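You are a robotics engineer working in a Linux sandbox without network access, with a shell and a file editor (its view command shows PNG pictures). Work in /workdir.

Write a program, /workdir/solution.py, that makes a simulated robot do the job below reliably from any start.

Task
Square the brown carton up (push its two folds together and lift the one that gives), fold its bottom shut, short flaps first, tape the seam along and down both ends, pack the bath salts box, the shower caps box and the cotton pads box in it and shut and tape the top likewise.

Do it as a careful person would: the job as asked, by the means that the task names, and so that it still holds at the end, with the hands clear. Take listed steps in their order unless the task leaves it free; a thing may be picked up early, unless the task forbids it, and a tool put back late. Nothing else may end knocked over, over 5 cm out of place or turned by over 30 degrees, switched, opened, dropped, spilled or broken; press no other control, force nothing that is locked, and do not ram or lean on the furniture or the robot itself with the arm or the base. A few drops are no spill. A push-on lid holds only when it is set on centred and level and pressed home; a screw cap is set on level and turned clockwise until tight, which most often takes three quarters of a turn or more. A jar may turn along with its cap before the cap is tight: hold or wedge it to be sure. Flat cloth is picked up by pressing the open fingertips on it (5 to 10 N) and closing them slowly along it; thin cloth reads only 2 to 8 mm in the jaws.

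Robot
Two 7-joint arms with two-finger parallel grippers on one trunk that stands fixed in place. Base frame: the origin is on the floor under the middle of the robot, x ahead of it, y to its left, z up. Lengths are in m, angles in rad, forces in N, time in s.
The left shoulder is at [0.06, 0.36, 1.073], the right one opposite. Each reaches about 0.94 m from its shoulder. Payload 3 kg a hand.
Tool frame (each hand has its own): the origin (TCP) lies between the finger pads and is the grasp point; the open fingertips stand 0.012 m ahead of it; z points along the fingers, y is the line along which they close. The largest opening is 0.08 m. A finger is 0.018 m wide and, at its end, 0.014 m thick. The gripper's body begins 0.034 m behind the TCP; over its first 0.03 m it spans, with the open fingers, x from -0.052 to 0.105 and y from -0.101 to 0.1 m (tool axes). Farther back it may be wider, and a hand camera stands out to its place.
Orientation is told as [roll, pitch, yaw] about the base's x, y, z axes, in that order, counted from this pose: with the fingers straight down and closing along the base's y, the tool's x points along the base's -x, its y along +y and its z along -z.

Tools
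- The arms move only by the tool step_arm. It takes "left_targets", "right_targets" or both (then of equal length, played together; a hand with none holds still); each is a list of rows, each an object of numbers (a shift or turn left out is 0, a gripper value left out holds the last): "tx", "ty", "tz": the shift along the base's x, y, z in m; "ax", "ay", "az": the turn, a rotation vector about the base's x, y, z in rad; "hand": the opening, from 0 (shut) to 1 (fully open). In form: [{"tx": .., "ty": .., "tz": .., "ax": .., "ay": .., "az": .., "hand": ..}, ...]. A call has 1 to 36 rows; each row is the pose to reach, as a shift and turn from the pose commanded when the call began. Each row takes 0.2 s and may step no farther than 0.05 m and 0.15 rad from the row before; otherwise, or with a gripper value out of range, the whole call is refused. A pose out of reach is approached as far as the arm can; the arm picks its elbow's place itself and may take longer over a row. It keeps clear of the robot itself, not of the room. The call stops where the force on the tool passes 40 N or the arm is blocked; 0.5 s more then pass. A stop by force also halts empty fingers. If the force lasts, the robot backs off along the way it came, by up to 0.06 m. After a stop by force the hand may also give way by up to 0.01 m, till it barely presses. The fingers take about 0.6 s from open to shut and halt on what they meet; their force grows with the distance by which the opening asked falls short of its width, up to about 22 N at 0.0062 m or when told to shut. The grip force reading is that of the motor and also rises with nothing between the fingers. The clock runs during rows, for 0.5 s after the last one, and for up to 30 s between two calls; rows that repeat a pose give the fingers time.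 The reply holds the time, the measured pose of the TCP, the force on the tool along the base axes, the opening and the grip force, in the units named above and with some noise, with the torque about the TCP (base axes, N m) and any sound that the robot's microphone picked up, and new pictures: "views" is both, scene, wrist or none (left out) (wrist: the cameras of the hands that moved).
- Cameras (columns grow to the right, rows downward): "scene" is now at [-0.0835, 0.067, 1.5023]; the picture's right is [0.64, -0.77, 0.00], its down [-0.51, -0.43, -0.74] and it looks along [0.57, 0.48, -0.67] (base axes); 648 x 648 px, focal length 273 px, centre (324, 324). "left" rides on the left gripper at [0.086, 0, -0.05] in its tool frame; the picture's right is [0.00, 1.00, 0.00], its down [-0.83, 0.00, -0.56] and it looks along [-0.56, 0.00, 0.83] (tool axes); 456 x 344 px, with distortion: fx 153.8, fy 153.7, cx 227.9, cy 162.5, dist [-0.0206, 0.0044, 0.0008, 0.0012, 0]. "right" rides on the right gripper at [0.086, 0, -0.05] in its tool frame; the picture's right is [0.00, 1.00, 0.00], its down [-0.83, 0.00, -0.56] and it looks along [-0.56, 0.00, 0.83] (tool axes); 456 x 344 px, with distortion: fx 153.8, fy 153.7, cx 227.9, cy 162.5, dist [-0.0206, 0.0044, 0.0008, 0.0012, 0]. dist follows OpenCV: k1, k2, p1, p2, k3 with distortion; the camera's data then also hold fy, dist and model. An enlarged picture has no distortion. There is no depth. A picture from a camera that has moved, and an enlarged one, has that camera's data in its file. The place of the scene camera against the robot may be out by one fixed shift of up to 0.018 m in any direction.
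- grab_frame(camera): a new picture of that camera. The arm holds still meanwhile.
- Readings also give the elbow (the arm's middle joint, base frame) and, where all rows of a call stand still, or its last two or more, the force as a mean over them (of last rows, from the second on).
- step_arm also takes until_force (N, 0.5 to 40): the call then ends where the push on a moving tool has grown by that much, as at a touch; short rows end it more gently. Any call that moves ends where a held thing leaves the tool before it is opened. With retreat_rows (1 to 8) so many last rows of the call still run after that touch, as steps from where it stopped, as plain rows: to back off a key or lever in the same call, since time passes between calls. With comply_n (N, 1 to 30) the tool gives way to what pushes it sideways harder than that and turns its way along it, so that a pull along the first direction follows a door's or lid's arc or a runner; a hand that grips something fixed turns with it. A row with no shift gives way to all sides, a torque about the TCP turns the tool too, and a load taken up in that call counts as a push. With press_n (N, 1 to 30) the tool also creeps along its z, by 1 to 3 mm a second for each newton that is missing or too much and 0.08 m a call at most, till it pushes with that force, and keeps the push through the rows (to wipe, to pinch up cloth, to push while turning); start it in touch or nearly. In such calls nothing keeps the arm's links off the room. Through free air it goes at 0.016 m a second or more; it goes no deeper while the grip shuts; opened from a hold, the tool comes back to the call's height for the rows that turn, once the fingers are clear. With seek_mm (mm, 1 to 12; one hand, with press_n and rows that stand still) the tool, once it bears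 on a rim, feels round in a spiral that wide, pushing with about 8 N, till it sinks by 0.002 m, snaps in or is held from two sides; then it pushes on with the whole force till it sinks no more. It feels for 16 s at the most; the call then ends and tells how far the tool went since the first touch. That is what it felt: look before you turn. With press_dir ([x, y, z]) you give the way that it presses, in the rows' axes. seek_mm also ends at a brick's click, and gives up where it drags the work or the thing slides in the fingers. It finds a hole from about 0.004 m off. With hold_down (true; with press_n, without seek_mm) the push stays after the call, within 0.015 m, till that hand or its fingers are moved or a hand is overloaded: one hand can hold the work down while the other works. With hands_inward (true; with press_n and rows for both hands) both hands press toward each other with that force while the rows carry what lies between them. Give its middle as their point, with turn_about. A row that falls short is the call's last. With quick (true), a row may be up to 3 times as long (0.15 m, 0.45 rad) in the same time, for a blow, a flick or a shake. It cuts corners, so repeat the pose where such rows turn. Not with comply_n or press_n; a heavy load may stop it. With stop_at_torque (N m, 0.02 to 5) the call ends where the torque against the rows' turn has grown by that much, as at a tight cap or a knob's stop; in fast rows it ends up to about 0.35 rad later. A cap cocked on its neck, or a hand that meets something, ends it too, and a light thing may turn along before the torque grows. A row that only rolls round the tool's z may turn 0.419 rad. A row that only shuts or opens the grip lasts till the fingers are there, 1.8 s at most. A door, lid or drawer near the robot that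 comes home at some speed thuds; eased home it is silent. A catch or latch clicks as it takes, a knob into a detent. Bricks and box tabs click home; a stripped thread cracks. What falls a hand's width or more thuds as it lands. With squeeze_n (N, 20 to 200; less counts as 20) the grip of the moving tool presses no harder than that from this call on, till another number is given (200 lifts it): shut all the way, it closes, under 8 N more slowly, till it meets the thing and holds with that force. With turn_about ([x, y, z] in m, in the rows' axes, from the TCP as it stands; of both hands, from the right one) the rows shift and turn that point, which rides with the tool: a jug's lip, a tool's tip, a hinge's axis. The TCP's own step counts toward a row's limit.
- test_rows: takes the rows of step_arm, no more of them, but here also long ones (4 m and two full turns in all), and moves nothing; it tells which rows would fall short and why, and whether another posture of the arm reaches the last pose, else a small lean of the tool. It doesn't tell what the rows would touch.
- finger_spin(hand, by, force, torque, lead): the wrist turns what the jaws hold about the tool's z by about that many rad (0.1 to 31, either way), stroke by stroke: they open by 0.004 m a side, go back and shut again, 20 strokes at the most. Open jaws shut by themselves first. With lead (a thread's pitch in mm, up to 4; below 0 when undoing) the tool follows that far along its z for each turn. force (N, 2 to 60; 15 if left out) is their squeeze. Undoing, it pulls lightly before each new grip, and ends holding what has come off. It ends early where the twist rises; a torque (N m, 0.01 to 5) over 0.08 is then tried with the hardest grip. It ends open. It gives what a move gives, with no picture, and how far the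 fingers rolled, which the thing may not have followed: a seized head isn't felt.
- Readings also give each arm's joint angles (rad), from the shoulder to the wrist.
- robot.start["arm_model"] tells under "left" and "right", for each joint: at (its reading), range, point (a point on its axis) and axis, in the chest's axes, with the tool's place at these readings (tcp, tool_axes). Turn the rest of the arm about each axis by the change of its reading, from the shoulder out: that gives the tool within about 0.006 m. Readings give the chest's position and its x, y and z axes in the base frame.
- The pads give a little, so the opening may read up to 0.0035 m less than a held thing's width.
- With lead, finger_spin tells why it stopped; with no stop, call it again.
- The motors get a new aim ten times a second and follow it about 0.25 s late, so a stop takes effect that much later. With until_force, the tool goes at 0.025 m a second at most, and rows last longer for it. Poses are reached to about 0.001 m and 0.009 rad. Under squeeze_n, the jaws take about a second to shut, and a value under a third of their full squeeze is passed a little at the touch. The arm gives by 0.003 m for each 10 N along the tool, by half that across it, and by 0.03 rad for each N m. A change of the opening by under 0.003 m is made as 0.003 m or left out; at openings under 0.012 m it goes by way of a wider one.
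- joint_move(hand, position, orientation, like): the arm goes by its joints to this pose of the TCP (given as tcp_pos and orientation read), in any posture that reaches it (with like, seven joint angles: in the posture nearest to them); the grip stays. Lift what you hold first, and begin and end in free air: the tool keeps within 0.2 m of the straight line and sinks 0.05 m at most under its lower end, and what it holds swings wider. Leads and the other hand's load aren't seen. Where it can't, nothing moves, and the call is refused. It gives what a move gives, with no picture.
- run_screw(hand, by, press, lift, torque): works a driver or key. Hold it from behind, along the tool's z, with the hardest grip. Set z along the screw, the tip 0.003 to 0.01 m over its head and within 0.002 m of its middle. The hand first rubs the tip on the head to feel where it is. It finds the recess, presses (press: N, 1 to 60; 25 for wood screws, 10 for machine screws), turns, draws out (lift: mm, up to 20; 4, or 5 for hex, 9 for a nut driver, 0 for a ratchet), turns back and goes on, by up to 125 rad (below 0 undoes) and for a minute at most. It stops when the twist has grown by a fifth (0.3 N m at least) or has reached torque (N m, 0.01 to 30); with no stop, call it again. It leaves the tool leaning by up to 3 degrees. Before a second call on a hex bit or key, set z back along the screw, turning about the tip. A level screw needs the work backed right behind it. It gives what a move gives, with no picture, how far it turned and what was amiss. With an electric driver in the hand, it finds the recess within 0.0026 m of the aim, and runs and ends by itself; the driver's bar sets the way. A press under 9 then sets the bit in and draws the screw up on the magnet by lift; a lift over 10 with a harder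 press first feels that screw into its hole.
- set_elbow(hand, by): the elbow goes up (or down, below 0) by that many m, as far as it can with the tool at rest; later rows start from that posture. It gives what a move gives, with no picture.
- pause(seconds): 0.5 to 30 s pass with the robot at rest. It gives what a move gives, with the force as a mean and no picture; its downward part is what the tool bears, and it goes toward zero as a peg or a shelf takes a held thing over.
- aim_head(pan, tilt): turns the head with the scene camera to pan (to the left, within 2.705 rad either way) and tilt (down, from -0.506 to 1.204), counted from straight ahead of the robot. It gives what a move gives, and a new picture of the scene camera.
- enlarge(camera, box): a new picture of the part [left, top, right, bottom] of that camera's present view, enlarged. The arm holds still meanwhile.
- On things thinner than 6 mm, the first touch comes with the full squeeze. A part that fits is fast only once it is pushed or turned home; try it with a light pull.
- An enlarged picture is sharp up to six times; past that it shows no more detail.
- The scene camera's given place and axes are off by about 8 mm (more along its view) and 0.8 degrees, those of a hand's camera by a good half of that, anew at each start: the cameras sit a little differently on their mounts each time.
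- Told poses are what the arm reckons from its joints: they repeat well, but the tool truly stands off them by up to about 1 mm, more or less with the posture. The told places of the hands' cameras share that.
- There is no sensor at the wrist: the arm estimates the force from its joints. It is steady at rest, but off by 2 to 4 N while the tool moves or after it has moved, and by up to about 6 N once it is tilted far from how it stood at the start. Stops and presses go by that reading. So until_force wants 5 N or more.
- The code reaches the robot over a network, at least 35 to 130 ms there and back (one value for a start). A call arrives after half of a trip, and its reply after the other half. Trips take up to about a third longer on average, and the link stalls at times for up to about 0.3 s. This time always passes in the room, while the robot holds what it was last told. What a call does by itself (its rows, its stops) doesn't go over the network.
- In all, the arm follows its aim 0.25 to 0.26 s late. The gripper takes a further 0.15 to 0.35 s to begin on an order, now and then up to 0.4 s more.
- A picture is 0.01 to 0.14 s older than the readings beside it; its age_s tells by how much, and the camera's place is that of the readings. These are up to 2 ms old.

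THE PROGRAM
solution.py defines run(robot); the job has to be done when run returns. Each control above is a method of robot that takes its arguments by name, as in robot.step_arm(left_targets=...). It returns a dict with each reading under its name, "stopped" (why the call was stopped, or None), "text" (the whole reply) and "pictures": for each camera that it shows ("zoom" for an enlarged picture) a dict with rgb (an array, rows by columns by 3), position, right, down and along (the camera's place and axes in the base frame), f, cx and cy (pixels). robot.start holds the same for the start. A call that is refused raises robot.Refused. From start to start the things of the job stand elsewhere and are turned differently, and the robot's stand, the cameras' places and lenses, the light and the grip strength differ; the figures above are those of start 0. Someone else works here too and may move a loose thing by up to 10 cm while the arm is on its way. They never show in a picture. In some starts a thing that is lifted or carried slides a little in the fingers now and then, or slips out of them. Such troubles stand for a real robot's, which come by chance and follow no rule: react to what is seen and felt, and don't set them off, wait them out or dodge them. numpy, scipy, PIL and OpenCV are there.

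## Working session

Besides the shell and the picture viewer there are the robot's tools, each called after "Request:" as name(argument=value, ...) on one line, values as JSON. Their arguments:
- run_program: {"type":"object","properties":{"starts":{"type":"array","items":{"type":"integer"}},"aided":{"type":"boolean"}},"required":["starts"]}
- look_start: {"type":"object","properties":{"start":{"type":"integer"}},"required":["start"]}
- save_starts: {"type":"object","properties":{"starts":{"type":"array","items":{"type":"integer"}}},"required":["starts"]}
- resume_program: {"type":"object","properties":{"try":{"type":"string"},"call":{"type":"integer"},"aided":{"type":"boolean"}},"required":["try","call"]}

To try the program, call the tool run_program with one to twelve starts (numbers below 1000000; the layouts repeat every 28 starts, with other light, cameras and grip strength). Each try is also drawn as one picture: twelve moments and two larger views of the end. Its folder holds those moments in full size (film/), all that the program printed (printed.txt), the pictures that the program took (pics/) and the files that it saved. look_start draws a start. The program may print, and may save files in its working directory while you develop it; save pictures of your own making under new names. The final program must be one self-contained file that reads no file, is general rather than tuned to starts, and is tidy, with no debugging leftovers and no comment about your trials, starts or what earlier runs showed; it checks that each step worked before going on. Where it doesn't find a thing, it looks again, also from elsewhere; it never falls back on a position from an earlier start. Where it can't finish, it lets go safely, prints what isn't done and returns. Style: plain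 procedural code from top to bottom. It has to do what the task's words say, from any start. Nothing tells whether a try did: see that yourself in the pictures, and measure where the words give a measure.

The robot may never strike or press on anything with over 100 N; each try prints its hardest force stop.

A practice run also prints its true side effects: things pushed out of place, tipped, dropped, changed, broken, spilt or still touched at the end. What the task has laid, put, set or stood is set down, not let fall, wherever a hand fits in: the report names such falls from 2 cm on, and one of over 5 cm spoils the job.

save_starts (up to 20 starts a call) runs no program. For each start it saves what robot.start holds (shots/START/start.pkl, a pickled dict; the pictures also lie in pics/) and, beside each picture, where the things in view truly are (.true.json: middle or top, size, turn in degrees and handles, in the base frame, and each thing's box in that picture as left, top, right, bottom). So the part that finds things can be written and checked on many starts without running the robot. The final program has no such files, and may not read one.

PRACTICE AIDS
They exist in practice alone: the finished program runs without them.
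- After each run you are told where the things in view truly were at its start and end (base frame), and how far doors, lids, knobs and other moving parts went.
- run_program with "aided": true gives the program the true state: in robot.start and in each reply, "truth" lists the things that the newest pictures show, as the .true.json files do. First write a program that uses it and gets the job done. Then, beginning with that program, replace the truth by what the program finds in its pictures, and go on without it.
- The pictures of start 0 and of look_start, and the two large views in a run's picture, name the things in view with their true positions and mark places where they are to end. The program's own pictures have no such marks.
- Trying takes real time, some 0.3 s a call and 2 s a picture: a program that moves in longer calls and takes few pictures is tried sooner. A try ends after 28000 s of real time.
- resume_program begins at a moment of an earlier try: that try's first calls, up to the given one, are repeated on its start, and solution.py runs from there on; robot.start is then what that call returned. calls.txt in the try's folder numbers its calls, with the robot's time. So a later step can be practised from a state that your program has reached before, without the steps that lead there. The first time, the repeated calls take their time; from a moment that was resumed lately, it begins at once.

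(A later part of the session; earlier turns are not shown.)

```bash
cd /workdir; cat src/e_tape.py
```

```text
# ---------------------------------------------------------------- taping

WALL = LONG / 2 + CARD + ROLLER_RADIUS      # the roller's axis when it touches an end wall


def take_handle(hand, grasp):
    """One go at the tape gun's handle, at a pose in the gun's frame. Tells whether the jaws hold it."""
    move_one(hand, shift(-0.03, 0.06 * SIDE[hand], 0.14) @ job.gun @ grasp, jaws=0.6)
    before, job.gun = job.gun, find_gun(job.gun)
    return np.linalg.norm(apply(job.gun, HANDLE) - apply(before, HANDLE)) < 0.004 and grip_handle(hand, grasp)


def grip_handle(hand, grasp):
    """Go down astride the handle and shut the jaws in stages. Tells whether they hold it."""
    behind = job.gun @ shift(-0.008) @ grasp
    move_one(hand, [raised(behind, 0.1), raised(behind, 0.05)], step=0.025)
    if not move_one(hand, behind, step=0.005, until_force=8):
        set_jaws(hand, 0.4)
        move_one(hand, job.gun @ shift(0.002) @ grasp, step=0.003)
        set_jaws(hand, 0.255, squeeze_n=20)
        set_jaws(hand, 0, squeeze_n=200)
        if 0.018 < opening(hand) < 0.03:
            job.gun_home = job.gun if job.gun_home is None else job.gun_home
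            return True
        set_jaws(hand, 0.6)
    move_one(hand, raised(job.aim[hand], 0.1), step=0.02)
    return False


def release_handle(hand):
    set_jaws(hand, 0.6)
    move_one(hand, [raised(job.aim[hand], up) @ shift(0.006) for up in (0, 0.1)], step=0.02)


def slide_gun(goal):
    """Slide the tape gun to a pose by the end of its handle, with the hand that gets it farthest."""
    for _ in range(6):
        job.gun = find_gun(job.gun)
        if close_to(job.gun, goal, 0.018):
            return
        way = np.array([between(job.gun, goal, part) for part in np.linspace(0, 1, 11)])
        tails = (way @ GUN_TAIL)[:, :3, 3]
        reached = {hand: np.cumprod(stretch(hand, tails) < FAR_REACH - 0.035).sum() for hand in ("right", "left")}
        hand = max(reached, key=reached.get)
        if reached[hand] < 2:
            break
        farthest = max(tails[:reached[hand]], key=lambda tail: stretch(hand, tail))
        axis = np.cross(away(hand, farthest), Z) @ (job.gun @ GUN_TAIL)[:3, :3]
        grasp = GUN_TAIL @ turn(axis, np.interp(stretch(hand, farthest), (REACH, FAR_REACH), (0, 36)))
        if take_handle(hand, grasp):
            move_one(hand, way[:reached[hand]] @ grasp, step=0.012, swing=0.06)
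            job.gun = job.aim[hand] @ inverse(grasp)
            release_handle(hand)
        stand_aside([hand])
    raise Trouble("the tape gun does not slide to its place")


def fetch_gun():
    """See to it that the tape gun lies within the right hand's reach and as clear of the work as can be."""
    def flaw(gun, margin):
        beyond = stretch("right", (gun @ GUN_GRASP)[:3, 3]) - REACH
        return 10 * max(0, beyond + margin / 2) + max(0, margin - clearance(gun, job.spot))

    job.gun = find_gun(job.gun)
    if flaw(job.gun, 0) > 0:
        on_right = apply(inverse(job.spot), table_grid())[..., 1] < 0
        places = [level(x, y, job.table + GUN_HEIGHT, heading(like)) @ shift(*-ROLL)
                  for x, y, _ in table_grid()[on_right & (job.inside > 0.04)][::3] for like in (job.gun, job.spot)]
        best = min(places, key=lambda gun: (flaw(gun, 0.02), np.linalg.norm(gun - job.gun)))
        if flaw(best, 0.02) < flaw(job.gun, 0):
            slide_gun(best)


def swing_gun():
    """Turn the tape gun round where it lies with its handle pointing away from the robot."""
    grasp = GUN_TAIL @ turn(Z, 180)
    yaw = (80 if heading(job.gun) > 0 else -30) - heading(job.gun)       # as far as the wrist turns
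    if take_handle("right", grasp):
        move(right=[job.gun @ turn(Z, angle) @ grasp for angle in np.linspace(0, yaw, 16)], step=0.012, swing=0.06)
        job.gun = job.gun @ turn(Z, yaw)
        release_handle("right")
    stand_aside(["right"])


def lay_out_gun(clearing, place):
    """Lift the overturned tape gun by the end of its handle, let it hang, and lay it out from a clearing to a place."""
    def hanging(angle, length=0.284):
        end = level(*clearing, heading(job.spot)) @ shift(0.07 - length * cos(angle), 0, length * sin(angle))
        return end @ turn(Y, -angle / 2) @ DOWN

    grasp = GUN_TAIL @ turn(Y, 180)
    yaw = wrap(heading(job.gun @ grasp @ DOWN) - 45) + 45                # the way round that the wrist can turn
    lifted, halfway = (tips(*job.gun[:2, 3], job.table + 0.3, angle) for angle in (yaw, yaw / 2))
    move(right=[halfway, lifted], jaws=0.6)
    with suppress(Slipped):
        if grip_handle("right", grasp):
            move(right=lifted, step=0.015, squeeze_n=20)
    with suppress(Slipped):
        move(right=[halfway, hanging(75, 0.32)], step=0.02, swing=0.1)
        if gripping("right"):
            move(right=[*map(hanging, range(75, 15, -9)), raised(place @ GUN_TAIL, 0.015)], step=0.012, swing=0.06)
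            move(right=place @ GUN_TAIL, step=0.004, until_force=10)
            job.gun = place
            release_handle("right")
    stand_aside(["right"])


def recover_gun(place):
    """See that the tape gun lies at a place; if it has slipped out of the hand on the way, bring it there."""
    free = table_grid()[job.inside > 0.05]
    clearing = free[np.hypot(stretch("right", free) - 0.59, apply(inverse(job.spot), free)[:, 1] + 0.4).argmin()]
    for _ in range(12):
        job.gun = find_gun(job.gun)
        if close_to(job.gun, place, 0.018):
            return
        roll, tail = apply(job.gun, [ROLL, GUN_TAIL[:3, 3]])
        overturned, backward = job.gun[2, 2] < 0, abs(heading(job.gun)) > 100
        cramped = np.linalg.norm([roll, tail] - job.carton[:3, 3], axis=1).min() < 0.24
        far = stretch("right", roll) < REACH < stretch("right", tail)
        if (backward or cramped or far) and np.linalg.norm((roll - clearing)[:2]) > 0.05:
            drag_clear("right", roll + (GUN_HEIGHT - 0.004) * Z, clearing)
            job.gun = shift(*(clearing - roll)[:2]) @ job.gun
        elif overturned:
            lay_out_gun(clearing, place)
        elif backward:
            swing_gun()
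        else:
            slide_gun(place)
    raise Trouble("the tape gun cannot be brought back")


def return_gun():
    slide_gun(job.gun_home)


def pick_gun():
    """Grasp the handle with a finger against the roll, which keeps the gun from twisting in the jaws."""
    for _ in range(4):
        fetch_gun()
        if take_handle("right", GUN_GRASP):
            job.held = inverse(GUN_GRASP)
            return
    raise Trouble("the tape gun cannot be grasped")


def put_gun_down(end):
    """Take both hands off the carton and lay the tape gun where it was taken."""
    if job.aim["left"][2, 3] < job.table + 0.25:
        move(outward("left", job.aim["left"], 0.05, 0.07), step=0.02)
    stand_aside(["left"])
    if opening("right") < 0.018:
        return
    follow_slide()
    beside = outward("right", gun_pose(end, -0.05, 0.09, 20), 0.22, 0)
    lift = apply(beside @ job.held, ROLLER)[2] - apply(job.aim["right"] @ job.held, ROLLER)[2]
    down = job.gun @ inverse(job.held)
    clear = raised(job.aim["right"], max(0.0, lift - 0.03))
    move(right=[clear, beside, gun_level(), raised(down, 0.07), raised(down, 0.025)], step=0.02, swing=0.06)
    move(right=down, step=0.004, until_force=10)
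    release_handle("right")


def gun_level():
    """The right hand beside the carton with the tape gun level: here it has room to turn it upright."""
    return job.carton @ tips(0, -0.34, 0.11)


def gun_pose(end, x, z, slant):
    """The right hand with the roller over the seam's line; the handle slants back from upright."""
    roller = job.carton @ shift(x, 0, RIM[end] + CARD / 2 + z)
    return roller @ turn(X, 90) @ turn(Z, slant - 90) @ shift(*-ROLLER) @ inverse(job.held)


def roll_to(end, *points, step=0.005):
    """Lead the roller through (x, z, slant) points. Tells what was heard on the way."""
    way = []
    for point in points:
        count = 1 + int(abs(point[2] - job.roller[2]) / 3)
        way += [gun_pose(end, *one) for one in np.linspace(job.roller, point, count + 1)[1:]]
        job.roller = point
    job.heard = ""
    move(right=way, step=step, swing=0.06)
    return job.heard


def tape_wall(end, side, heights, slant, pushes):
    """Press the roller on an end wall, harder until the tape is heard to pull. Tells at how many heights it was."""
    taken = 0
    for z in heights:
        pulled = False
        while not pulled:
            pulled = "rip" in roll_to(end, (side * (WALL - pushes[0]), z, slant), step=0.003)
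            if pulled or len(pushes) == 1:
                break
            pushes = pushes[1:]
        taken += pulled
    return taken


def lay_strip(end):
    """Run one strip up the far wall, along the seam and down the near wall and cut it. Tells whether it took."""
    def upright(x, out):
        return outward("right", gun_pose(end, x, 0.1 - RIM[end], 0), out, 0)

    job.roller = (WALL + 0.018, -0.04, 0)
    move(right=raised(job.aim["right"], 0.03), step=0.005)
    move(right=[raised(job.aim["right"], 0.03), gun_level(), upright(0.02, 0.22)], step=0.02, swing=0.06)
    lift_elbow("right")
    find_held_gun()
    move(right=[upright(job.roller[0], 0.125), gun_pose(end, *job.roller)], step=0.02, swing=0.06)
    holding = job.carton @ tips(-0.07, 0, RIM[end] - 0.008)
    move([raised(holding, 0.13), raised(holding, 0.07)], jaws=1)
    move(raised(holding, 0.015), step=0.008)
    move(holding, step=0.003)

    roll_to(end, (WALL + 0.008, -0.04, 0))
    if follow_slide():
        return False
    far = tape_wall(end, 1, (-0.04, -0.012), 0, (0.008, 0.012, 0.016, 0.02))
    over, on = ROLLER_RADIUS + 0.008, ROLLER_RADIUS - 0.003
    roll_to(end, (WALL + 0.002, -0.006, 0), (WALL, over, 0), (0.102, over, 0), step=0.008)
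    if "rip" not in roll_to(end, (0.102, on, 0), (0.075, on, 0), step=0.004) and not far:
        return False
    move(raised(holding, 0.06), step=0.015)
    move(outward("left", holding, 0.2, 0.06))
    roll_to(end, (-0.04, on, 10))
    holding = shift(*0.04 * job.carton[:3, 0]) @ at_long_flap(end, "left", 90, 45, 0.025)
    move([outward("left", holding, 0.1, 0.07), raised(holding, 0.02)], jaws=0.6)
    move(raised(holding, -0.006), step=0.005)
    roll_to(end, (-0.104, on, 10))
    roll_to(end, (-0.112, over, 15), (-WALL - 0.008, over, 50), (-WALL - 0.008, -0.014, 85), step=0.012)
    near = tape_wall(end, -1, (-0.014, -0.04), 85, (0.003, 0.005, 0.007, 0.01))

    heard = roll_to(end, (-WALL - 0.001, -0.04, 85), (-WALL - 0.001, -0.04, 33), step=0.012)
    if "snap" not in heard:
        heard += roll_to(end, (-WALL, -0.04, 25))
    heard += roll_to(end, (-WALL - 0.025, -0.03, 33), (-WALL - 0.025, 0.06, 33), step=0.015)
    return far == near == 2 and "snap" in heard


def centre_carton(end, long):
    """Find the folded carton. If it has been knocked off its place, slide it back between both hands."""
    for _ in range(3):
        job.carton = find_carton(job.carton, end, short=90, long=long)[0]
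        if close_to(job.carton, lengthwise(), 0.035):
            return
        start, goal = (raised(pose, RIM[end] - 0.03) for pose in (job.carton, lengthwise()))
        move_both([clamp(raised(start, 0.12), 0.14, 0, 45), clamp(start, 0.105, 0, 45)], jaws=1, step=0.03)
        way = [between(start, goal, part) for part in np.linspace(0, 1, 6)]
        move_both([clamp(middle, SHORT / 2 + 0.006, 0, 45) for middle in way], step=0.008)
        move_both([clamp(goal, 0.105, 0, 45), clamp(raised(goal, 0.12), 0.14, 0, 45)], step=0.02)
        stand_aside()
        job.carton = lengthwise()
    raise Trouble("the carton does not stay in its place")


def tape(end):
    """Tape a seam, with a further strip if one is not heard and seen to be whole."""
    for _ in range(4):
        whole = False
        pick_gun()
        with suppress(Trouble):
            whole = lay_strip(end)
        with suppress(Slipped):
            put_gun_down(end)
        stand_aside()
        job.carton = find_carton(job.carton, end, short=90, long=90)[0]
        recover_gun(job.gun)
        centre_carton(end, 90 if whole else 60)
        if whole and seam_is_taped(end):
            return
    raise Trouble("the tape does not hold")
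```

```bash
cd /workdir; cat src/a_base.py; cat src/z_run.py
```

```text
"""Set up a flat carton, tape its bottom, pack three boxes into it, then shut and tape its top.

Lengths are in metres, angles in degrees, poses are 4 x 4 matrices in the base frame.
Things are found by fitting their known shapes to their colours in the scene camera,
which is first calibrated on the two hands. The table's height is found by touch.
"""
import itertools
import re
from contextlib import suppress
from types import SimpleNamespace

import cv2
import numpy as np
from scipy.optimize import least_squares, minimize
from scipy.spatial.transform import Rotation

X, Y, Z = np.eye(3)
CUBE = np.array(list(itertools.product((-0.5, 0.5), repeat=3)))

# The robot.
SIDE = {"left": 1, "right": -1}
DOWN = np.diag([-1.0, 1.0, -1.0, 1.0])      # fingers down, hand camera toward the robot
TIP = 0.012                                 # fingertips ahead of the TCP
WRIST = 0.2                                 # the wrist behind the TCP
FINGER = 0.009                              # half a finger's width
JAWS = 0.08                                 # largest opening
REACH = 0.775                               # from a shoulder, with the fingers down
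FAR_REACH = 0.9                             # with the fingers leaning outward
CREEP = 0.002                               # a row's step at which a hand meets things softly
MARK = (0.0922, 0.0, -0.0659)               # middle of the hand camera's black housing
MARK_SIZE, MARK_TILT = 0.024, -34.2

# The carton. Its frame lies on the table, with x along the long walls.
LONG, SHORT, FLAP, CARD = 0.21, 0.14, 0.071, 0.004
BLANK = np.array([LONG + SHORT, 0.238, 0.013])     # folded flat
RIM = {"bottom": 0.167, "top": 0.098}       # height of the long flaps' hinges with that end up

# The boxes.
BOXES = {
    "bath salts box": (0.085, 0.05, 0.05),
    "shower caps box": (0.09, 0.052, 0.032),
    "cotton pads box": (0.08, 0.054, 0.054),
}

# The tape gun. Its frame lies in its middle, with x toward the nose and z up as it lies.
GUN_HEIGHT = 0.0295
ROLL, ROLL_RADIUS = np.array([0.037, 0.009, 0.0]), 0.054
ROLLER, ROLLER_RADIUS = np.array([0.141, -0.05, 0.0]), 0.0125
HANDLE, HANDLE_SIZE = np.array([-0.0887, -0.016, 0.002]), (0.1274, 0.018, 0.029)
GUN_GRASP = np.array([[-1, 0, 0, -0.026], [0, 1, 0, -0.016], [0, 0, -1, -0.004], [0, 0, 0, 1]])
GUN_TAIL = np.array([[-1, 0, 0, -0.13], [0, 1, 0, -0.016], [0, 0, -1, 0.002], [0, 0, 0, 1]])

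# Tints as (log red/green, log blue/green), counted from the table's own.
TINTS = {
    (0.0, 0.0): "table",
    (0.14, 0.16): "white",
    (0.35, -0.16): "carton",
    (0.27, 0.58): "bath salts box",
    (-0.6, 0.16): "shower caps box",
    (0.48, 0.26): "cotton pads box",
    (1.15, 0.04): "tape gun",
    (1.15, -0.5): "tape gun",
    (0.59, -0.65): "tape",
    (0.59, -1.1): "tape",
}

job = SimpleNamespace()                     # the robot, and what has been measured so far


class Trouble(Exception):
    """A step did not work."""


class Slipped(Trouble):
    """A thing has left the hand that held it."""


# ---------------------------------------------------------------- geometry

def sin(angle):
    return np.sin(np.radians(angle))


def cos(angle):
    return np.cos(np.radians(angle))


def wrap(angle, period=360):
    return (angle + period / 2) % period - period / 2


def rigid(point, rotation):
    pose = np.eye(4)
    pose[:3, :3], pose[:3, 3] = rotation, point
    return pose


def shift(x=0.0, y=0.0, z=0.0):
    return rigid((x, y, z), np.eye(3))


def turn(axis, angle):
    return rigid((0, 0, 0), Rotation.from_rotvec(np.multiply(axis, angle), degrees=True).as_matrix())


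def level(x, y, z, yaw):
    return shift(x, y, z) @ turn(Z, yaw)


def inverse(pose):
    return np.linalg.inv(pose)


def apply(pose, points):
    return np.asarray(points, float) @ pose[:3, :3].T + pose[:3, 3]


def heading(pose):
    return np.degrees(np.arctan2(pose[1, 0], pose[0, 0]))


def change(start, end):
    """The shift and the rotation vector (rad) that lead from one pose to another."""
    return end[:3, 3] - start[:3, 3], Rotation.from_matrix(end[:3, :3] @ start[:3, :3].T).as_rotvec()


def close_to(pose, goal, distance):
    return np.all(np.linalg.norm(change(pose, goal), axis=1) < (distance, 0.2))


def between(start, end, part):
    way, swing = change(start, end)
    return rigid(start[:3, 3] + way * part, Rotation.from_rotvec(swing * part).as_matrix() @ start[:3, :3])


def raised(pose, height):
    return shift(z=height) @ pose


def tips(x, y, z, yaw=0.0, lean=0.0):
    """The tool's pose with its fingertips at a point; a positive lean lowers the hand camera."""
    return level(x, y, z, yaw) @ turn(Y, -lean) @ DOWN @ shift(z=-TIP)


def from_shoulder(hand, points):
    return np.asarray(points)[..., :2] - (0.06, 0.36 * SIDE[hand])


def stretch(hand, points):
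    return np.linalg.norm(from_shoulder(hand, points), axis=-1)


def away(hand, point):
    """The level direction from a shoulder to a point."""
    return np.append(from_shoulder(hand, point), 0) / stretch(hand, point)


# ---------------------------------------------------------------- motion

def call(control, **arguments):
    try:
        reply = getattr(job.robot, control)(**arguments)
    except job.robot.Refused as refusal:
        raise Trouble(f"{control} was refused: {refusal}") from refusal
    if "left_tcp_pos" in reply:
        job.reading = reply
    job.heard += " ".join(line for line in reply["text"].splitlines() if line.startswith("heard"))
    return reply


def measured(hand):
    rotation = Rotation.from_euler("xyz", job.reading[hand + "_orientation"]).as_matrix()
    return rigid(job.reading[hand + "_tcp_pos"], rotation) @ DOWN


def force(hand):
    return np.array(job.reading[hand + "_force"])


def opening(hand):
    return job.reading[hand + "_opening"]


def gripping(hand):
    return job.reading[hand + "_finger_force"] > 4 and opening(hand) > 0.015


def move(left=None, right=None, jaws=None, step=0.04, swing=0.13, spare=2, **options):
    """Lead one hand or both through poses, in step. Tells whether a touch ended the move.

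    step (m) and swing (rad) are the most that one row may cover. After a jolt on meeting or
    on leaving something hard, a move goes on `spare` times.
    """
    ways = {hand: [job.aim[hand], *np.reshape(way, (-1, 4, 4))]
            for hand, way in zip(SIDE, (left, right)) if way is not None}
    poses = []
    for leg in range(max(len(way) for way in ways.values()) - 1):
        legs = {hand: (way + way[-1:] * (leg + 1))[leg:leg + 2] for hand, way in ways.items()}
        sizes = np.linalg.norm([change(*ends) for ends in legs.values()], axis=2) / (step, swing)
        count = max(1, int(np.ceil(sizes.max() - 1e-6)))
        poses += [{hand: between(*ends, (i + 1) / count) for hand, ends in legs.items()} for i in range(count)]
    for first in range(0, len(poses), 36):
        part = poses[first:first + 36]
        targets = {hand + "_targets": [row(job.aim[hand], pose[hand], jaws) for pose in part] for hand in ways}
        reply = call("step_arm", **targets, **options)
        job.aim.update(part[-1])
        if reply["stopped"] or "out of reach" in reply["text"]:
            take_bearings(ways)
            why = reply["stopped"] or "a pose is out of reach"
            jolt = re.search(r"row (\d+).*passed its limit", why)
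            if "as much as was asked" in why or (jolt and "until_force" in options):
                return True
            meeting = step <= 0.012
            if jolt and spare and (meeting or jolt[1] == "1"):
                rest = {hand: [pose[hand] for pose in poses[first + int(jolt[1]) - 1:]] for hand in ways}
                return move(**rest, jaws=jaws, step=CREEP if meeting else step, swing=swing, spare=spare - 1, **options)
            raise (Slipped if "left the tool" in why else Trouble)(why)
    return False


def row(start, end, jaws):
    values = dict(zip(("tx", "ty", "tz", "ax", "ay", "az"), np.concatenate(change(start, end)).tolist()))
    return values if jaws is None else {**values, "hand": float(jaws)}


def move_both(pairs, **options):
    """Lead both hands through (left, right) pairs of poses."""
    return move(*zip(*pairs), **options)


def move_one(hand, way, **options):
    return move(**{hand: way}, **options)


def set_jaws(hand, jaws, **options):
    move_one(hand, job.aim[hand], jaws=jaws, step=0.01, **options)


def take_bearings(hands):
    """Count further moves from the measured poses; the hands must be at rest and touch nothing."""
    job.aim.update({hand: measured(hand) for hand in hands})


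def lift_elbow(hand):
    """Bring an elbow back up if it has sunk to one side."""
    wrist, elbow = from_shoulder(hand, [apply(job.aim[hand], -WRIST * Z), job.reading[hand + "_elbow"]])
    if abs(np.linalg.det([wrist, elbow])) > 0.07 * np.linalg.norm(wrist):
        call("set_elbow", hand=hand, by=0.2)


def withdraw(rests):
    """Take hands up and then to poses of rest, with their elbows up and out of the scene camera's view."""
    move(**{hand: [raised(job.aim[hand], max(0.0, job.table + 0.27 - job.aim[hand][2, 3])), rest, rest, rest]
            for hand, rest in rests.items()})
    for hand in rests:
        lift_elbow(hand)
    take_bearings(rests)


def stand_aside(hands=tuple(SIDE)):
    withdraw({hand: job.spot @ tips(-0.13, 0.38 * SIDE[hand], 0.34) for hand in hands})


def clear_view():
    withdraw({hand: tips(0.43, 0.5 * side, 1.15) for hand, side in SIDE.items()})


STEPS = [
    ("calibrate the scene camera", calibrate_camera),
    ("feel the table", feel_table),
    ("choose a work spot", choose_spot),
    ("move the boxes aside", make_room),
    ("bring the tape gun within reach", fetch_gun),
    ("slide the flat carton to the spot", centre_blank),
    ("square the carton up", square_up),
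    ("stand it bottom up", stand_up),
    ("fold the bottom shut", shut, "bottom"),
    ("tape the bottom", tape, "bottom"),
    ("turn the carton over", turn_over),
    ("pack the three boxes", pack),
    ("fold the top shut", shut, "top"),
    ("tape the top", tape, "top"),
    ("leave the tape gun where it was", return_gun),
]


def begin(robot):
    vars(job).clear()
    job.robot, job.reading, job.heard = robot, robot.start, ""
    job.aim = {hand: measured(hand) for hand in SIDE}
    job.camera_error, job.overview, job.table_tint = np.zeros(6), {}, {}
    job.table = 0.74                        # a common table height, good until it has been felt
    job.gun_home = None


def let_go():
    """Lower what the hands still carry until it stands, open them and take them clear."""
    take_bearings(SIDE)
    clamping = all(abs(job.aim[hand][2, 2]) < 0.3 for hand in SIDE)
    if loaded := [hand for hand in SIDE if clamping or gripping(hand)]:
        height = min(job.aim[hand][2, 3] for hand in loaded) - job.table - (0.06 if clamping else 0.025)
        with suppress(Trouble):
            move(**{hand: raised(job.aim[hand], -height) for hand in loaded}, step=0.005, until_force=8)
    with suppress(Trouble):
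        move_both([[job.aim[hand] for hand in SIDE]], jaws=1)
        move_both([[job.aim[hand] @ shift(z=-0.05) for hand in SIDE]], step=0.02)
    with suppress(Trouble):
        clear_view()


def run(robot):
    begin(robot)
    for number, (_, step, *arguments) in enumerate(STEPS):
        try:
            step(*arguments)
        except Trouble as trouble:
            let_go()
            print(f"Given up: {trouble}. Not done: {'; '.join(rest[0] for rest in STEPS[number:])}.")
            return
    print("The carton is packed, and taped at the bottom and the top.")
```

```bash
cd /workdir; cat src/b_vision.py
```

```text
# ---------------------------------------------------------------- vision

def corrected(picture, error):
    """The picture with its camera shifted by error[:3] and turned by error[3:] (rad)."""
    rotation = Rotation.from_rotvec(error[3:])
    axes = {axis: rotation.apply(picture[axis]) for axis in ("right", "down", "along")}
    return {**picture, **axes, "position": picture["position"] + error[:3]}


def project(picture, points):
    sights = np.asarray(points) - picture["position"]
    flat = np.stack([sights @ picture["right"], sights @ picture["down"]], -1) / (sights @ picture["along"])[..., None]
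    return flat * picture["f"] + (picture["cx"], picture["cy"])


def photograph(control, camera, **arguments):
    """A new picture; the scene camera's place is corrected by its calibration."""
    (picture,) = call(control, camera=camera, **arguments)["pictures"].values()
    return {**corrected(picture, job.camera_error * (camera == "scene")), "camera": camera}


def look_round(camera="scene"):
    job.overview[camera] = photograph("grab_frame", camera)
    return job.overview[camera]


def look_at(point, radius, camera="scene"):
    """An enlarged picture of what lies within a radius of a point."""
    whole = job.overview[camera]
    size = np.array(whole["rgb"].shape[1::-1])
    depth = (point - whole["position"]) @ whole["along"]
    half = np.clip(radius * whole["f"] / depth, size.max() / 12, size.min() / 2)
    middle = np.clip(project(whole, point), half, size - half)
    return photograph("enlarge", camera, box=np.concatenate([middle - half, middle + half]).tolist())


def sample(picture, values, points):
    """What a map of the picture's size holds where a grid of points appears."""
    pixels = (project(picture, points) - 0.5).astype(np.float32)
    return cv2.remap(values, pixels, None, cv2.INTER_LINEAR)


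def tint(picture):
    logs = np.log(cv2.GaussianBlur(picture["rgb"].astype(np.float32), (0, 0), 1.0) + 3)
    return logs[..., ::2] - logs[..., 1:2]


def evidence(picture, *names, rest=0.0):
    """A map that is 1 on the named things' colours, -1 on the table's and `rest` elsewhere."""
    tints = tint(picture) - job.table_tint[picture["camera"]]
    distances = np.linalg.norm(tints[:, :, None] - list(TINTS), axis=3)
    named = np.isin(list(TINTS.values()), names)[distances.argmin(2)]
    return np.float32(np.where(named, 1, np.where(distances[..., 0] < 0.1, -1, rest)))


def silhouette(picture, parts):
    """The mask of a shape, which is a list of convex parts given by their corners."""
    mask = np.zeros(picture["rgb"].shape[:2], np.uint8)
    for part in parts:
        corners = np.round((project(picture, part) - 0.5) * 16).astype(np.int32)
        cv2.fillConvexPoly(mask, cv2.convexHull(corners), 1, shift=4)
    return mask


def fit(picture, signs, shape, guess, spread):
    """The values near a guess for which shape(*values) covers the most evidence, and its mean there."""
    def misfit(steps):
        mask = silhouette(picture, shape(*(guess + steps * spread)))
        return 2 * steps @ steps - cv2.mean(signs, mask)[0] * cv2.countNonZero(mask)

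    steps = np.zeros(len(guess))
    for size in (1.0, -1.0, 0.5, -0.2):
        simplex = np.vstack([steps, steps + size * np.eye(len(steps))])
        options = {"initial_simplex": simplex, "xatol": 0.02, "fatol": 5, "maxfev": 60 * len(steps)}
        steps = minimize(misfit, steps, method="Nelder-Mead", options=options).x
    values = guess + steps * spread
    return values, cv2.mean(signs, silhouette(picture, shape(*values)))[0]


def table_grid():
    xs, ys = np.meshgrid(np.arange(0.25, 1.15, 0.005), np.arange(-1.0, 1.0, 0.005), indexing="ij")
    return np.dstack([xs, ys, np.full_like(xs, job.table)])


def map_table():
    """Find the table's tint, and for each point of the grid how far it lies inside the table's edge."""
    picture = look_round()
    tints = sample(picture, tint(picture), table_grid())
    middle = tints[40:130, 60:340].reshape(-1, 2)
    green = -middle.sum(1)
    low, high = np.percentile(green, (70, 90))
    job.table_tint["scene"] = np.median(middle[(green >= low) & (green <= high)], axis=0)
    top = np.uint8(np.linalg.norm(cv2.blur(tints, (3, 3)) - job.table_tint["scene"], axis=2) < 0.08)
    top = cv2.morphologyEx(top, cv2.MORPH_OPEN, np.ones((7, 7), np.uint8))
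    outlines = cv2.findContours(top, cv2.RETR_EXTERNAL, cv2.CHAIN_APPROX_SIMPLE)[0]
    outlines = [outline for outline in outlines if cv2.contourArea(outline) > 2000]
    if not outlines:
        raise Trouble("the table is not to be seen")
    top = cv2.fillConvexPoly(np.zeros_like(top), cv2.convexHull(np.vstack(outlines)), 1)
    top[4:] &= top[:-4].copy()              # the board's front face looks like more of the top
    paper = np.uint8(sample(picture, evidence(picture, "white"), table_grid()) > 0.5)
    paper = cv2.morphologyEx(paper * top, cv2.MORPH_OPEN, np.ones((3, 3), np.uint8))
    paper = cv2.morphologyEx(paper, cv2.MORPH_CLOSE, np.ones((5, 5), np.uint8))
    job.top = top.copy()
    for outline in cv2.findContours(paper, cv2.RETR_EXTERNAL, cv2.CHAIN_APPROX_SIMPLE)[0]:
        if cv2.contourArea(outline) > 1000: # the leaflet
            cv2.drawContours(top, [cv2.convexHull(outline)], 0, 0, 11)
            cv2.fillConvexPoly(top, cv2.convexHull(outline), 0)
    job.inside = cv2.distanceTransform(top, cv2.DIST_L2, 5) * 0.005


def match_hand_cameras():
    """Find the table's tint in the hands' cameras too."""
    for hand in SIDE:
        picture = look_round(hand)
        tints = sample(picture, tint(picture), table_grid())
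        job.table_tint[hand] = np.median(tints[(job.inside > 0.02) & tints.any(2)], axis=0)


def spot_colour(name, size, camera):
    """Roughly where on the table the largest patch of a thing's colour lies, and how full that patch is."""
    picture = look_round(camera)
    patch = sample(picture, np.maximum(evidence(picture, name), 0), table_grid() + Z * size[2] / 2) * job.top
    patch = cv2.GaussianBlur(patch, (0, 0), size[1] / 3 / 0.005)
    labels = cv2.connectedComponents(np.uint8(patch >= patch.max() / 2))[1]
    return table_grid()[labels == labels.flat[patch.argmax()]].mean(0), patch.max()


def fit_lying(picture, signs, parts, near, yaws):
    """The best pose on the table of a rigid shape anywhere in a picture, and how well it fits."""
    def shape(x, y, yaw):
        return [apply(level(x, y, job.table, yaw), part) for part in parts]

    def small(image):
        return cv2.resize(np.float32(image), None, fx=0.25, fy=0.25, interpolation=cv2.INTER_AREA)

    origin = np.array([*near, job.table])
    pixels_per_metre = (project(picture, origin + 0.01 * np.array([X, Y])) - project(picture, origin)).T / 0.01
    field, trials = np.pad(small(signs), 60), []
    for yaw in yaws:
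        scores = cv2.matchTemplate(field, small(silhouette(picture, shape(*near, yaw))), cv2.TM_CCORR)
        _, score, _, corner = cv2.minMaxLoc(scores)
        trials.append((score, *(near + np.linalg.solve(pixels_per_metre, 4 * (np.array(corner) - 60))), yaw))
    (x, y, yaw), quality = fit(picture, signs, shape, np.array(max(trials)[1:]), (0.008, 0.008, 8))
    return level(x, y, job.table, yaw), quality


def find(name, parts, size, near=None, period=180, least=0.4):
    """Look for a thing lying on the table. Gives its pose and the picture.

    It is sought near where it was seen, then everywhere, then with the arms aside, then from each hand.
    """
    for attempt, camera in enumerate(("scene", "scene", "scene", "left", "right")):
        if attempt == 2:
            clear_view()
            least -= 0.1
        middle = near[:3, 3] if near is not None and attempt == 0 else spot_colour(name, size, camera)[0]
        picture = look_at(np.array([*middle[:2], job.table]), 0.1 + size[0] / 2, camera)
        pose, quality = fit_lying(picture, evidence(picture, name), parts, middle[:2], range(0, period, 10))
        if quality > least:
            return pose, picture
    raise Trouble(f"the {name} is not to be seen")


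def block(size):
    return (CUBE + Z / 2) * size


def disc(middle, radius):
    angles = np.arange(0, 360, 15)
    return middle + radius * (np.outer(cos(angles), X) + np.outer(sin(angles), Y))


def find_box(name, near=None):
    return find(name, [block(BOXES[name])], BOXES[name], near)[0]


def find_gun(near=None):
    """The lying tape gun, told by its red handle and hub. Upside down, its side plate hides most of the hub."""
    handle, hub = HANDLE + CUBE * HANDLE_SIZE, disc(ROLL + 0.0247 * Z, 0.037)
    ways = [(shift(z=GUN_HEIGHT), hub, 0.8),
            (shift(z=GUN_HEIGHT) @ turn(X, 180) @ turn(Y, 4), hub[hub[:, 1] > 0.027] * (1, 1, -1), 0.6)]
    for lie, hub_seen, least in ways[::1 if near is None or near[2, 2] > 0 else -1]:
        with suppress(Trouble):
            parts = [apply(lie, handle), apply(lie, hub_seen)]
            return find("tape gun", parts, (0.2, 0.12, 0.08), near, 360, least)[0] @ lie
    raise Trouble("the tape gun is not to be seen")


def find_held_gun():
    """How the upright tape gun sits in the right hand, told by its handle: it can slide and pivot between the pads."""
    def sitting(along, deeper, pivot):
        return shift(along, 0, deeper) @ turn(Y, pivot) @ inverse(GUN_GRASP)

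    def shape(*slide):
        free_end = HANDLE - 0.0137 * X + CUBE * (0.1, 0.014, 0.032)
        core = HANDLE + 0.03 * X + CUBE * (HANDLE_SIZE[0], 0.012, 0.012)
        return [apply(measured("right") @ sitting(*slide), part) for part in (free_end, core)]

    picture = look_at(measured("right")[:3, 3], 0.17)
    signs = cv2.morphologyEx(evidence(picture, "tape gun", rest=-1), cv2.MORPH_CLOSE, np.ones((15, 1), np.uint8))
    slide, quality = fit(picture, signs, shape, np.zeros(3), (0.006, 0.006, 4))
    if quality < 0.4 or abs(slide[0]) > 0.025:
        raise Trouble("the tape gun does not sit in the hand")
    job.held = sitting(*slide)


def follow_slide():
    """Whether the tape gun has slid far between the fingers. If so, note how far: the hand's camera sees its end."""
    picture = look_round("right")
    stations = np.arange(0.04, 0.125, 0.003)
    edge = HANDLE - np.multiply(HANDLE_SIZE, (0.5, 0, 0.5)) + np.outer(stations, X)
    signs = evidence(picture, "tape gun", "cotton pads box")        # sheen makes it pink
    red = sample(picture, signs, apply(measured("right") @ inverse(GUN_GRASP), [edge]))[0] > 0
    if slid := not red[:3].any():
        job.held = inverse(GUN_GRASP) @ shift(stations[red].min(initial=stations[-1]))
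    return slid


def find_blank(near=None):
    """The middle of the flat carton, with x toward the fold that gives: the wide upper panel's side."""
    def shape(x, y, yaw):
        wide, narrow = block((LONG, BLANK[1], CARD)), block((SHORT, BLANK[1] - 2 * CARD, CARD))
        panels = [wide - X * SHORT / 2, narrow + (LONG / 2, 0, CARD / 2),
                  wide + (SHORT / 2, 0, BLANK[2] - CARD), narrow + (-LONG / 2, 0, BLANK[2] / 2)]
        return [apply(level(x, y, job.table, yaw), panel) for panel in panels]

    def slot_contrast(pose):
        along = np.concatenate([np.linspace(-0.11, -0.055, 20), np.linspace(0.055, 0.11, 20)])
        strip = [[(x + (SHORT - LONG) / 2, y, BLANK[2]) for y in along] for x in np.linspace(-0.01, 0.01, 21)]
        return np.ptp(sample(picture, np.float32(picture["rgb"][..., 0]), apply(pose, strip)).mean(1))

    rough, picture = find("carton", [block(BLANK)], BLANK, near, least=0.85)
    rough = max((rough, rough @ turn(Z, 180)), key=slot_contrast)
    guess = np.array([*rough[:2, 3], heading(rough)])
    (x, y, yaw), _ = fit(picture, evidence(picture, "carton", rest=-0.5), shape, guess, (0.004, 0.004, 2))
    return level(x, y, job.table, yaw)


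def find_tube(near, angle):
    """The carton as it lies on a long wall: the middle of that wall, and how far it has opened."""
    def shape(x, y, yaw, opened):
        rise = SHORT * np.array([cos(opened), 0, sin(opened)]) + 2 * CARD * Z
        floor = block((LONG + CARD, BLANK[1], 0))
        return [apply(level(x, y, job.table, yaw), np.vstack([floor, floor + rise]))]

    return fit_carton(shape, near, [angle], [10])


def find_carton(near, end, short=0, long=0):
    """The standing carton: its pose and how far its two short and two long upper flaps lean inward."""
    def shape(x, y, yaw, skew, *flaps):
        pose = level(x, y, job.table, yaw) @ rigid((0, 0, 0), np.column_stack([X, Y + X * sin(skew), Z]))
        parts = [block((LONG, SHORT + 2 * CARD, RIM[end])),
                 block((LONG + 2 * CARD, SHORT, RIM[end] - 2 * CARD)) + CARD * Z]
        for wall, angle in zip((0, 180, 90, -90), flaps):
            out, width, height = (SHORT, LONG, RIM[end]) if wall % 180 else (LONG, SHORT, RIM[end] - CARD)
            hinge = turn(Z, wall) @ shift((out + CARD) / 2, 0, height)
            parts.append(apply(hinge @ turn(Y, -angle), block((CARD, width - CARD, FLAP))))
        return [apply(pose, part) for part in parts]

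    pose, angles = fit_carton(shape, near, [0, short, short, long, long], [4, 20, 20, 15, 15])
    return pose, angles[1:3], angles[3:]


def note_backdrop(blank):
    """Remember what looks like card but isn't the carton, such as the drawings on the leaflet."""
    picture = job.overview["scene"]
    brown = np.uint8(evidence(picture, "carton", "tape") > 0)
    brown[silhouette(picture, [apply(blank, block(BLANK + 0.03))]) > 0] = 0
    job.backdrop = np.float32(cv2.dilate(brown, np.ones((3, 3), np.uint8)))


def rays(picture):
    """For each pixel, a point that it sees."""
    rows, columns = np.indices(picture["rgb"].shape[:2])[..., None] + 0.5
    across = (columns - picture["cx"]) * picture["right"] + (rows - picture["cy"]) * picture["down"]
    return picture["position"] + picture["along"] + across / picture["f"]


def fit_carton(shape, near, angles, spreads):
    """The pose near a guess, and the angles, for which shape(x, y, yaw, *angles) covers the card that is seen."""
    for attempt in range(2):
        if attempt:
            clear_view()
        picture = look_at(near[:3, 3] + 0.1 * Z, 0.25)
        guess = np.array([*near[:2, 3], heading(near), *angles])
        signs = evidence(picture, "carton", "tape", rest=-0.5)
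        signs *= 1 - sample(job.overview["scene"], job.backdrop, rays(picture))
        values, quality = fit(picture, signs, shape, guess, [0.015, 0.015, 6, *spreads])
        if quality > 0.55:
            return level(*values[:2], job.table, values[2]), values[3:]
    raise Trouble("the carton does not stand as it should")


def seam_is_taped(end):
    """Whether tape shows all along the seam and on the near wall: it is less blue than the card beside it."""
    picture = look_at(apply(job.carton, RIM[end] * Z), 0.17)
    stations = [(x, RIM[end] + CARD / 2) for x in np.linspace(-0.09, 0.09, 9)]
    stations += [(-LONG / 2 - CARD, RIM[end] - depth) for depth in (0.018, 0.033)]
    points = [[(x, y, z) for y in (-0.05, -0.01, 0.01, 0.05)] for x, z in stations]
    blue = sample(picture, tint(picture), apply(job.carton, points))[..., 1]
    return min(blue @ (0.5, -0.5, -0.5, 0.5)) > 0.15
```

```bash
cd /workdir; for s in 79 80 88; do echo == $s; ls runs/087_start$s; cat runs/087_start$s/printed.txt | tail -8; wc -l runs/087_start$s/calls.txt; done; tail -30 runs/087_start79/calls.txt | cut -c1-260
```

```text
== 79
calls.txt
film
film.png
pics
printed.txt
solution.py
Given up: stopped in row 18 (right hand): the force on the tool passed its limit at 40 N (the readings are from after the stop); the commanded pose is now the measured one. Not done: tape the bottom; turn the carton over; pack the three boxes; fold the top shut; tape the top; leave the tape gun where it was.
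175 runs/087_start79/calls.txt
== 80
calls.txt
film
film.png
pics
printed.txt
solution.py
Given up: the tape gun is not to be seen. Not done: tape the bottom; turn the carton over; pack the three boxes; fold the top shut; tape the top; leave the tape gun where it was.
238 runs/087_start80/calls.txt
== 88
calls.txt
film
film.png
pics
printed.txt
solution.py
Given up: the tape gun does not slide to its place. Not done: tape the top; leave the tape gun where it was.
368 runs/087_start88/calls.txt
146 284.8 s step_arm
147 286.4 s step_arm
148 287.5 s step_arm
149 287.6 s grab_frame
150 289.5 s step_arm
151 290.5 s step_arm
152 293.1 s step_arm
153 295.6 s step_arm
154 298.2 s step_arm
155 299.6 s step_arm
156 301.2 s step_arm
157 308.3 s step_arm
158 312.3 s step_arm
159 314.1 s step_arm
160 317.4 s step_arm
161 323.6 s step_arm
162 325.0 s step_arm
163 327.5 s step_arm
164 331.9 s step_arm
165 334.1 s step_arm
166 335.7 s step_arm
167 339.8 s step_arm
168 341.0 s set_elbow
169 341.1 s grab_frame
170 349.0 s step_arm
171 353.2 s step_arm
172 354.7 s step_arm
173 355.9 s step_arm
174 359.3 s step_arm
175 360.6 s set_elbow
```

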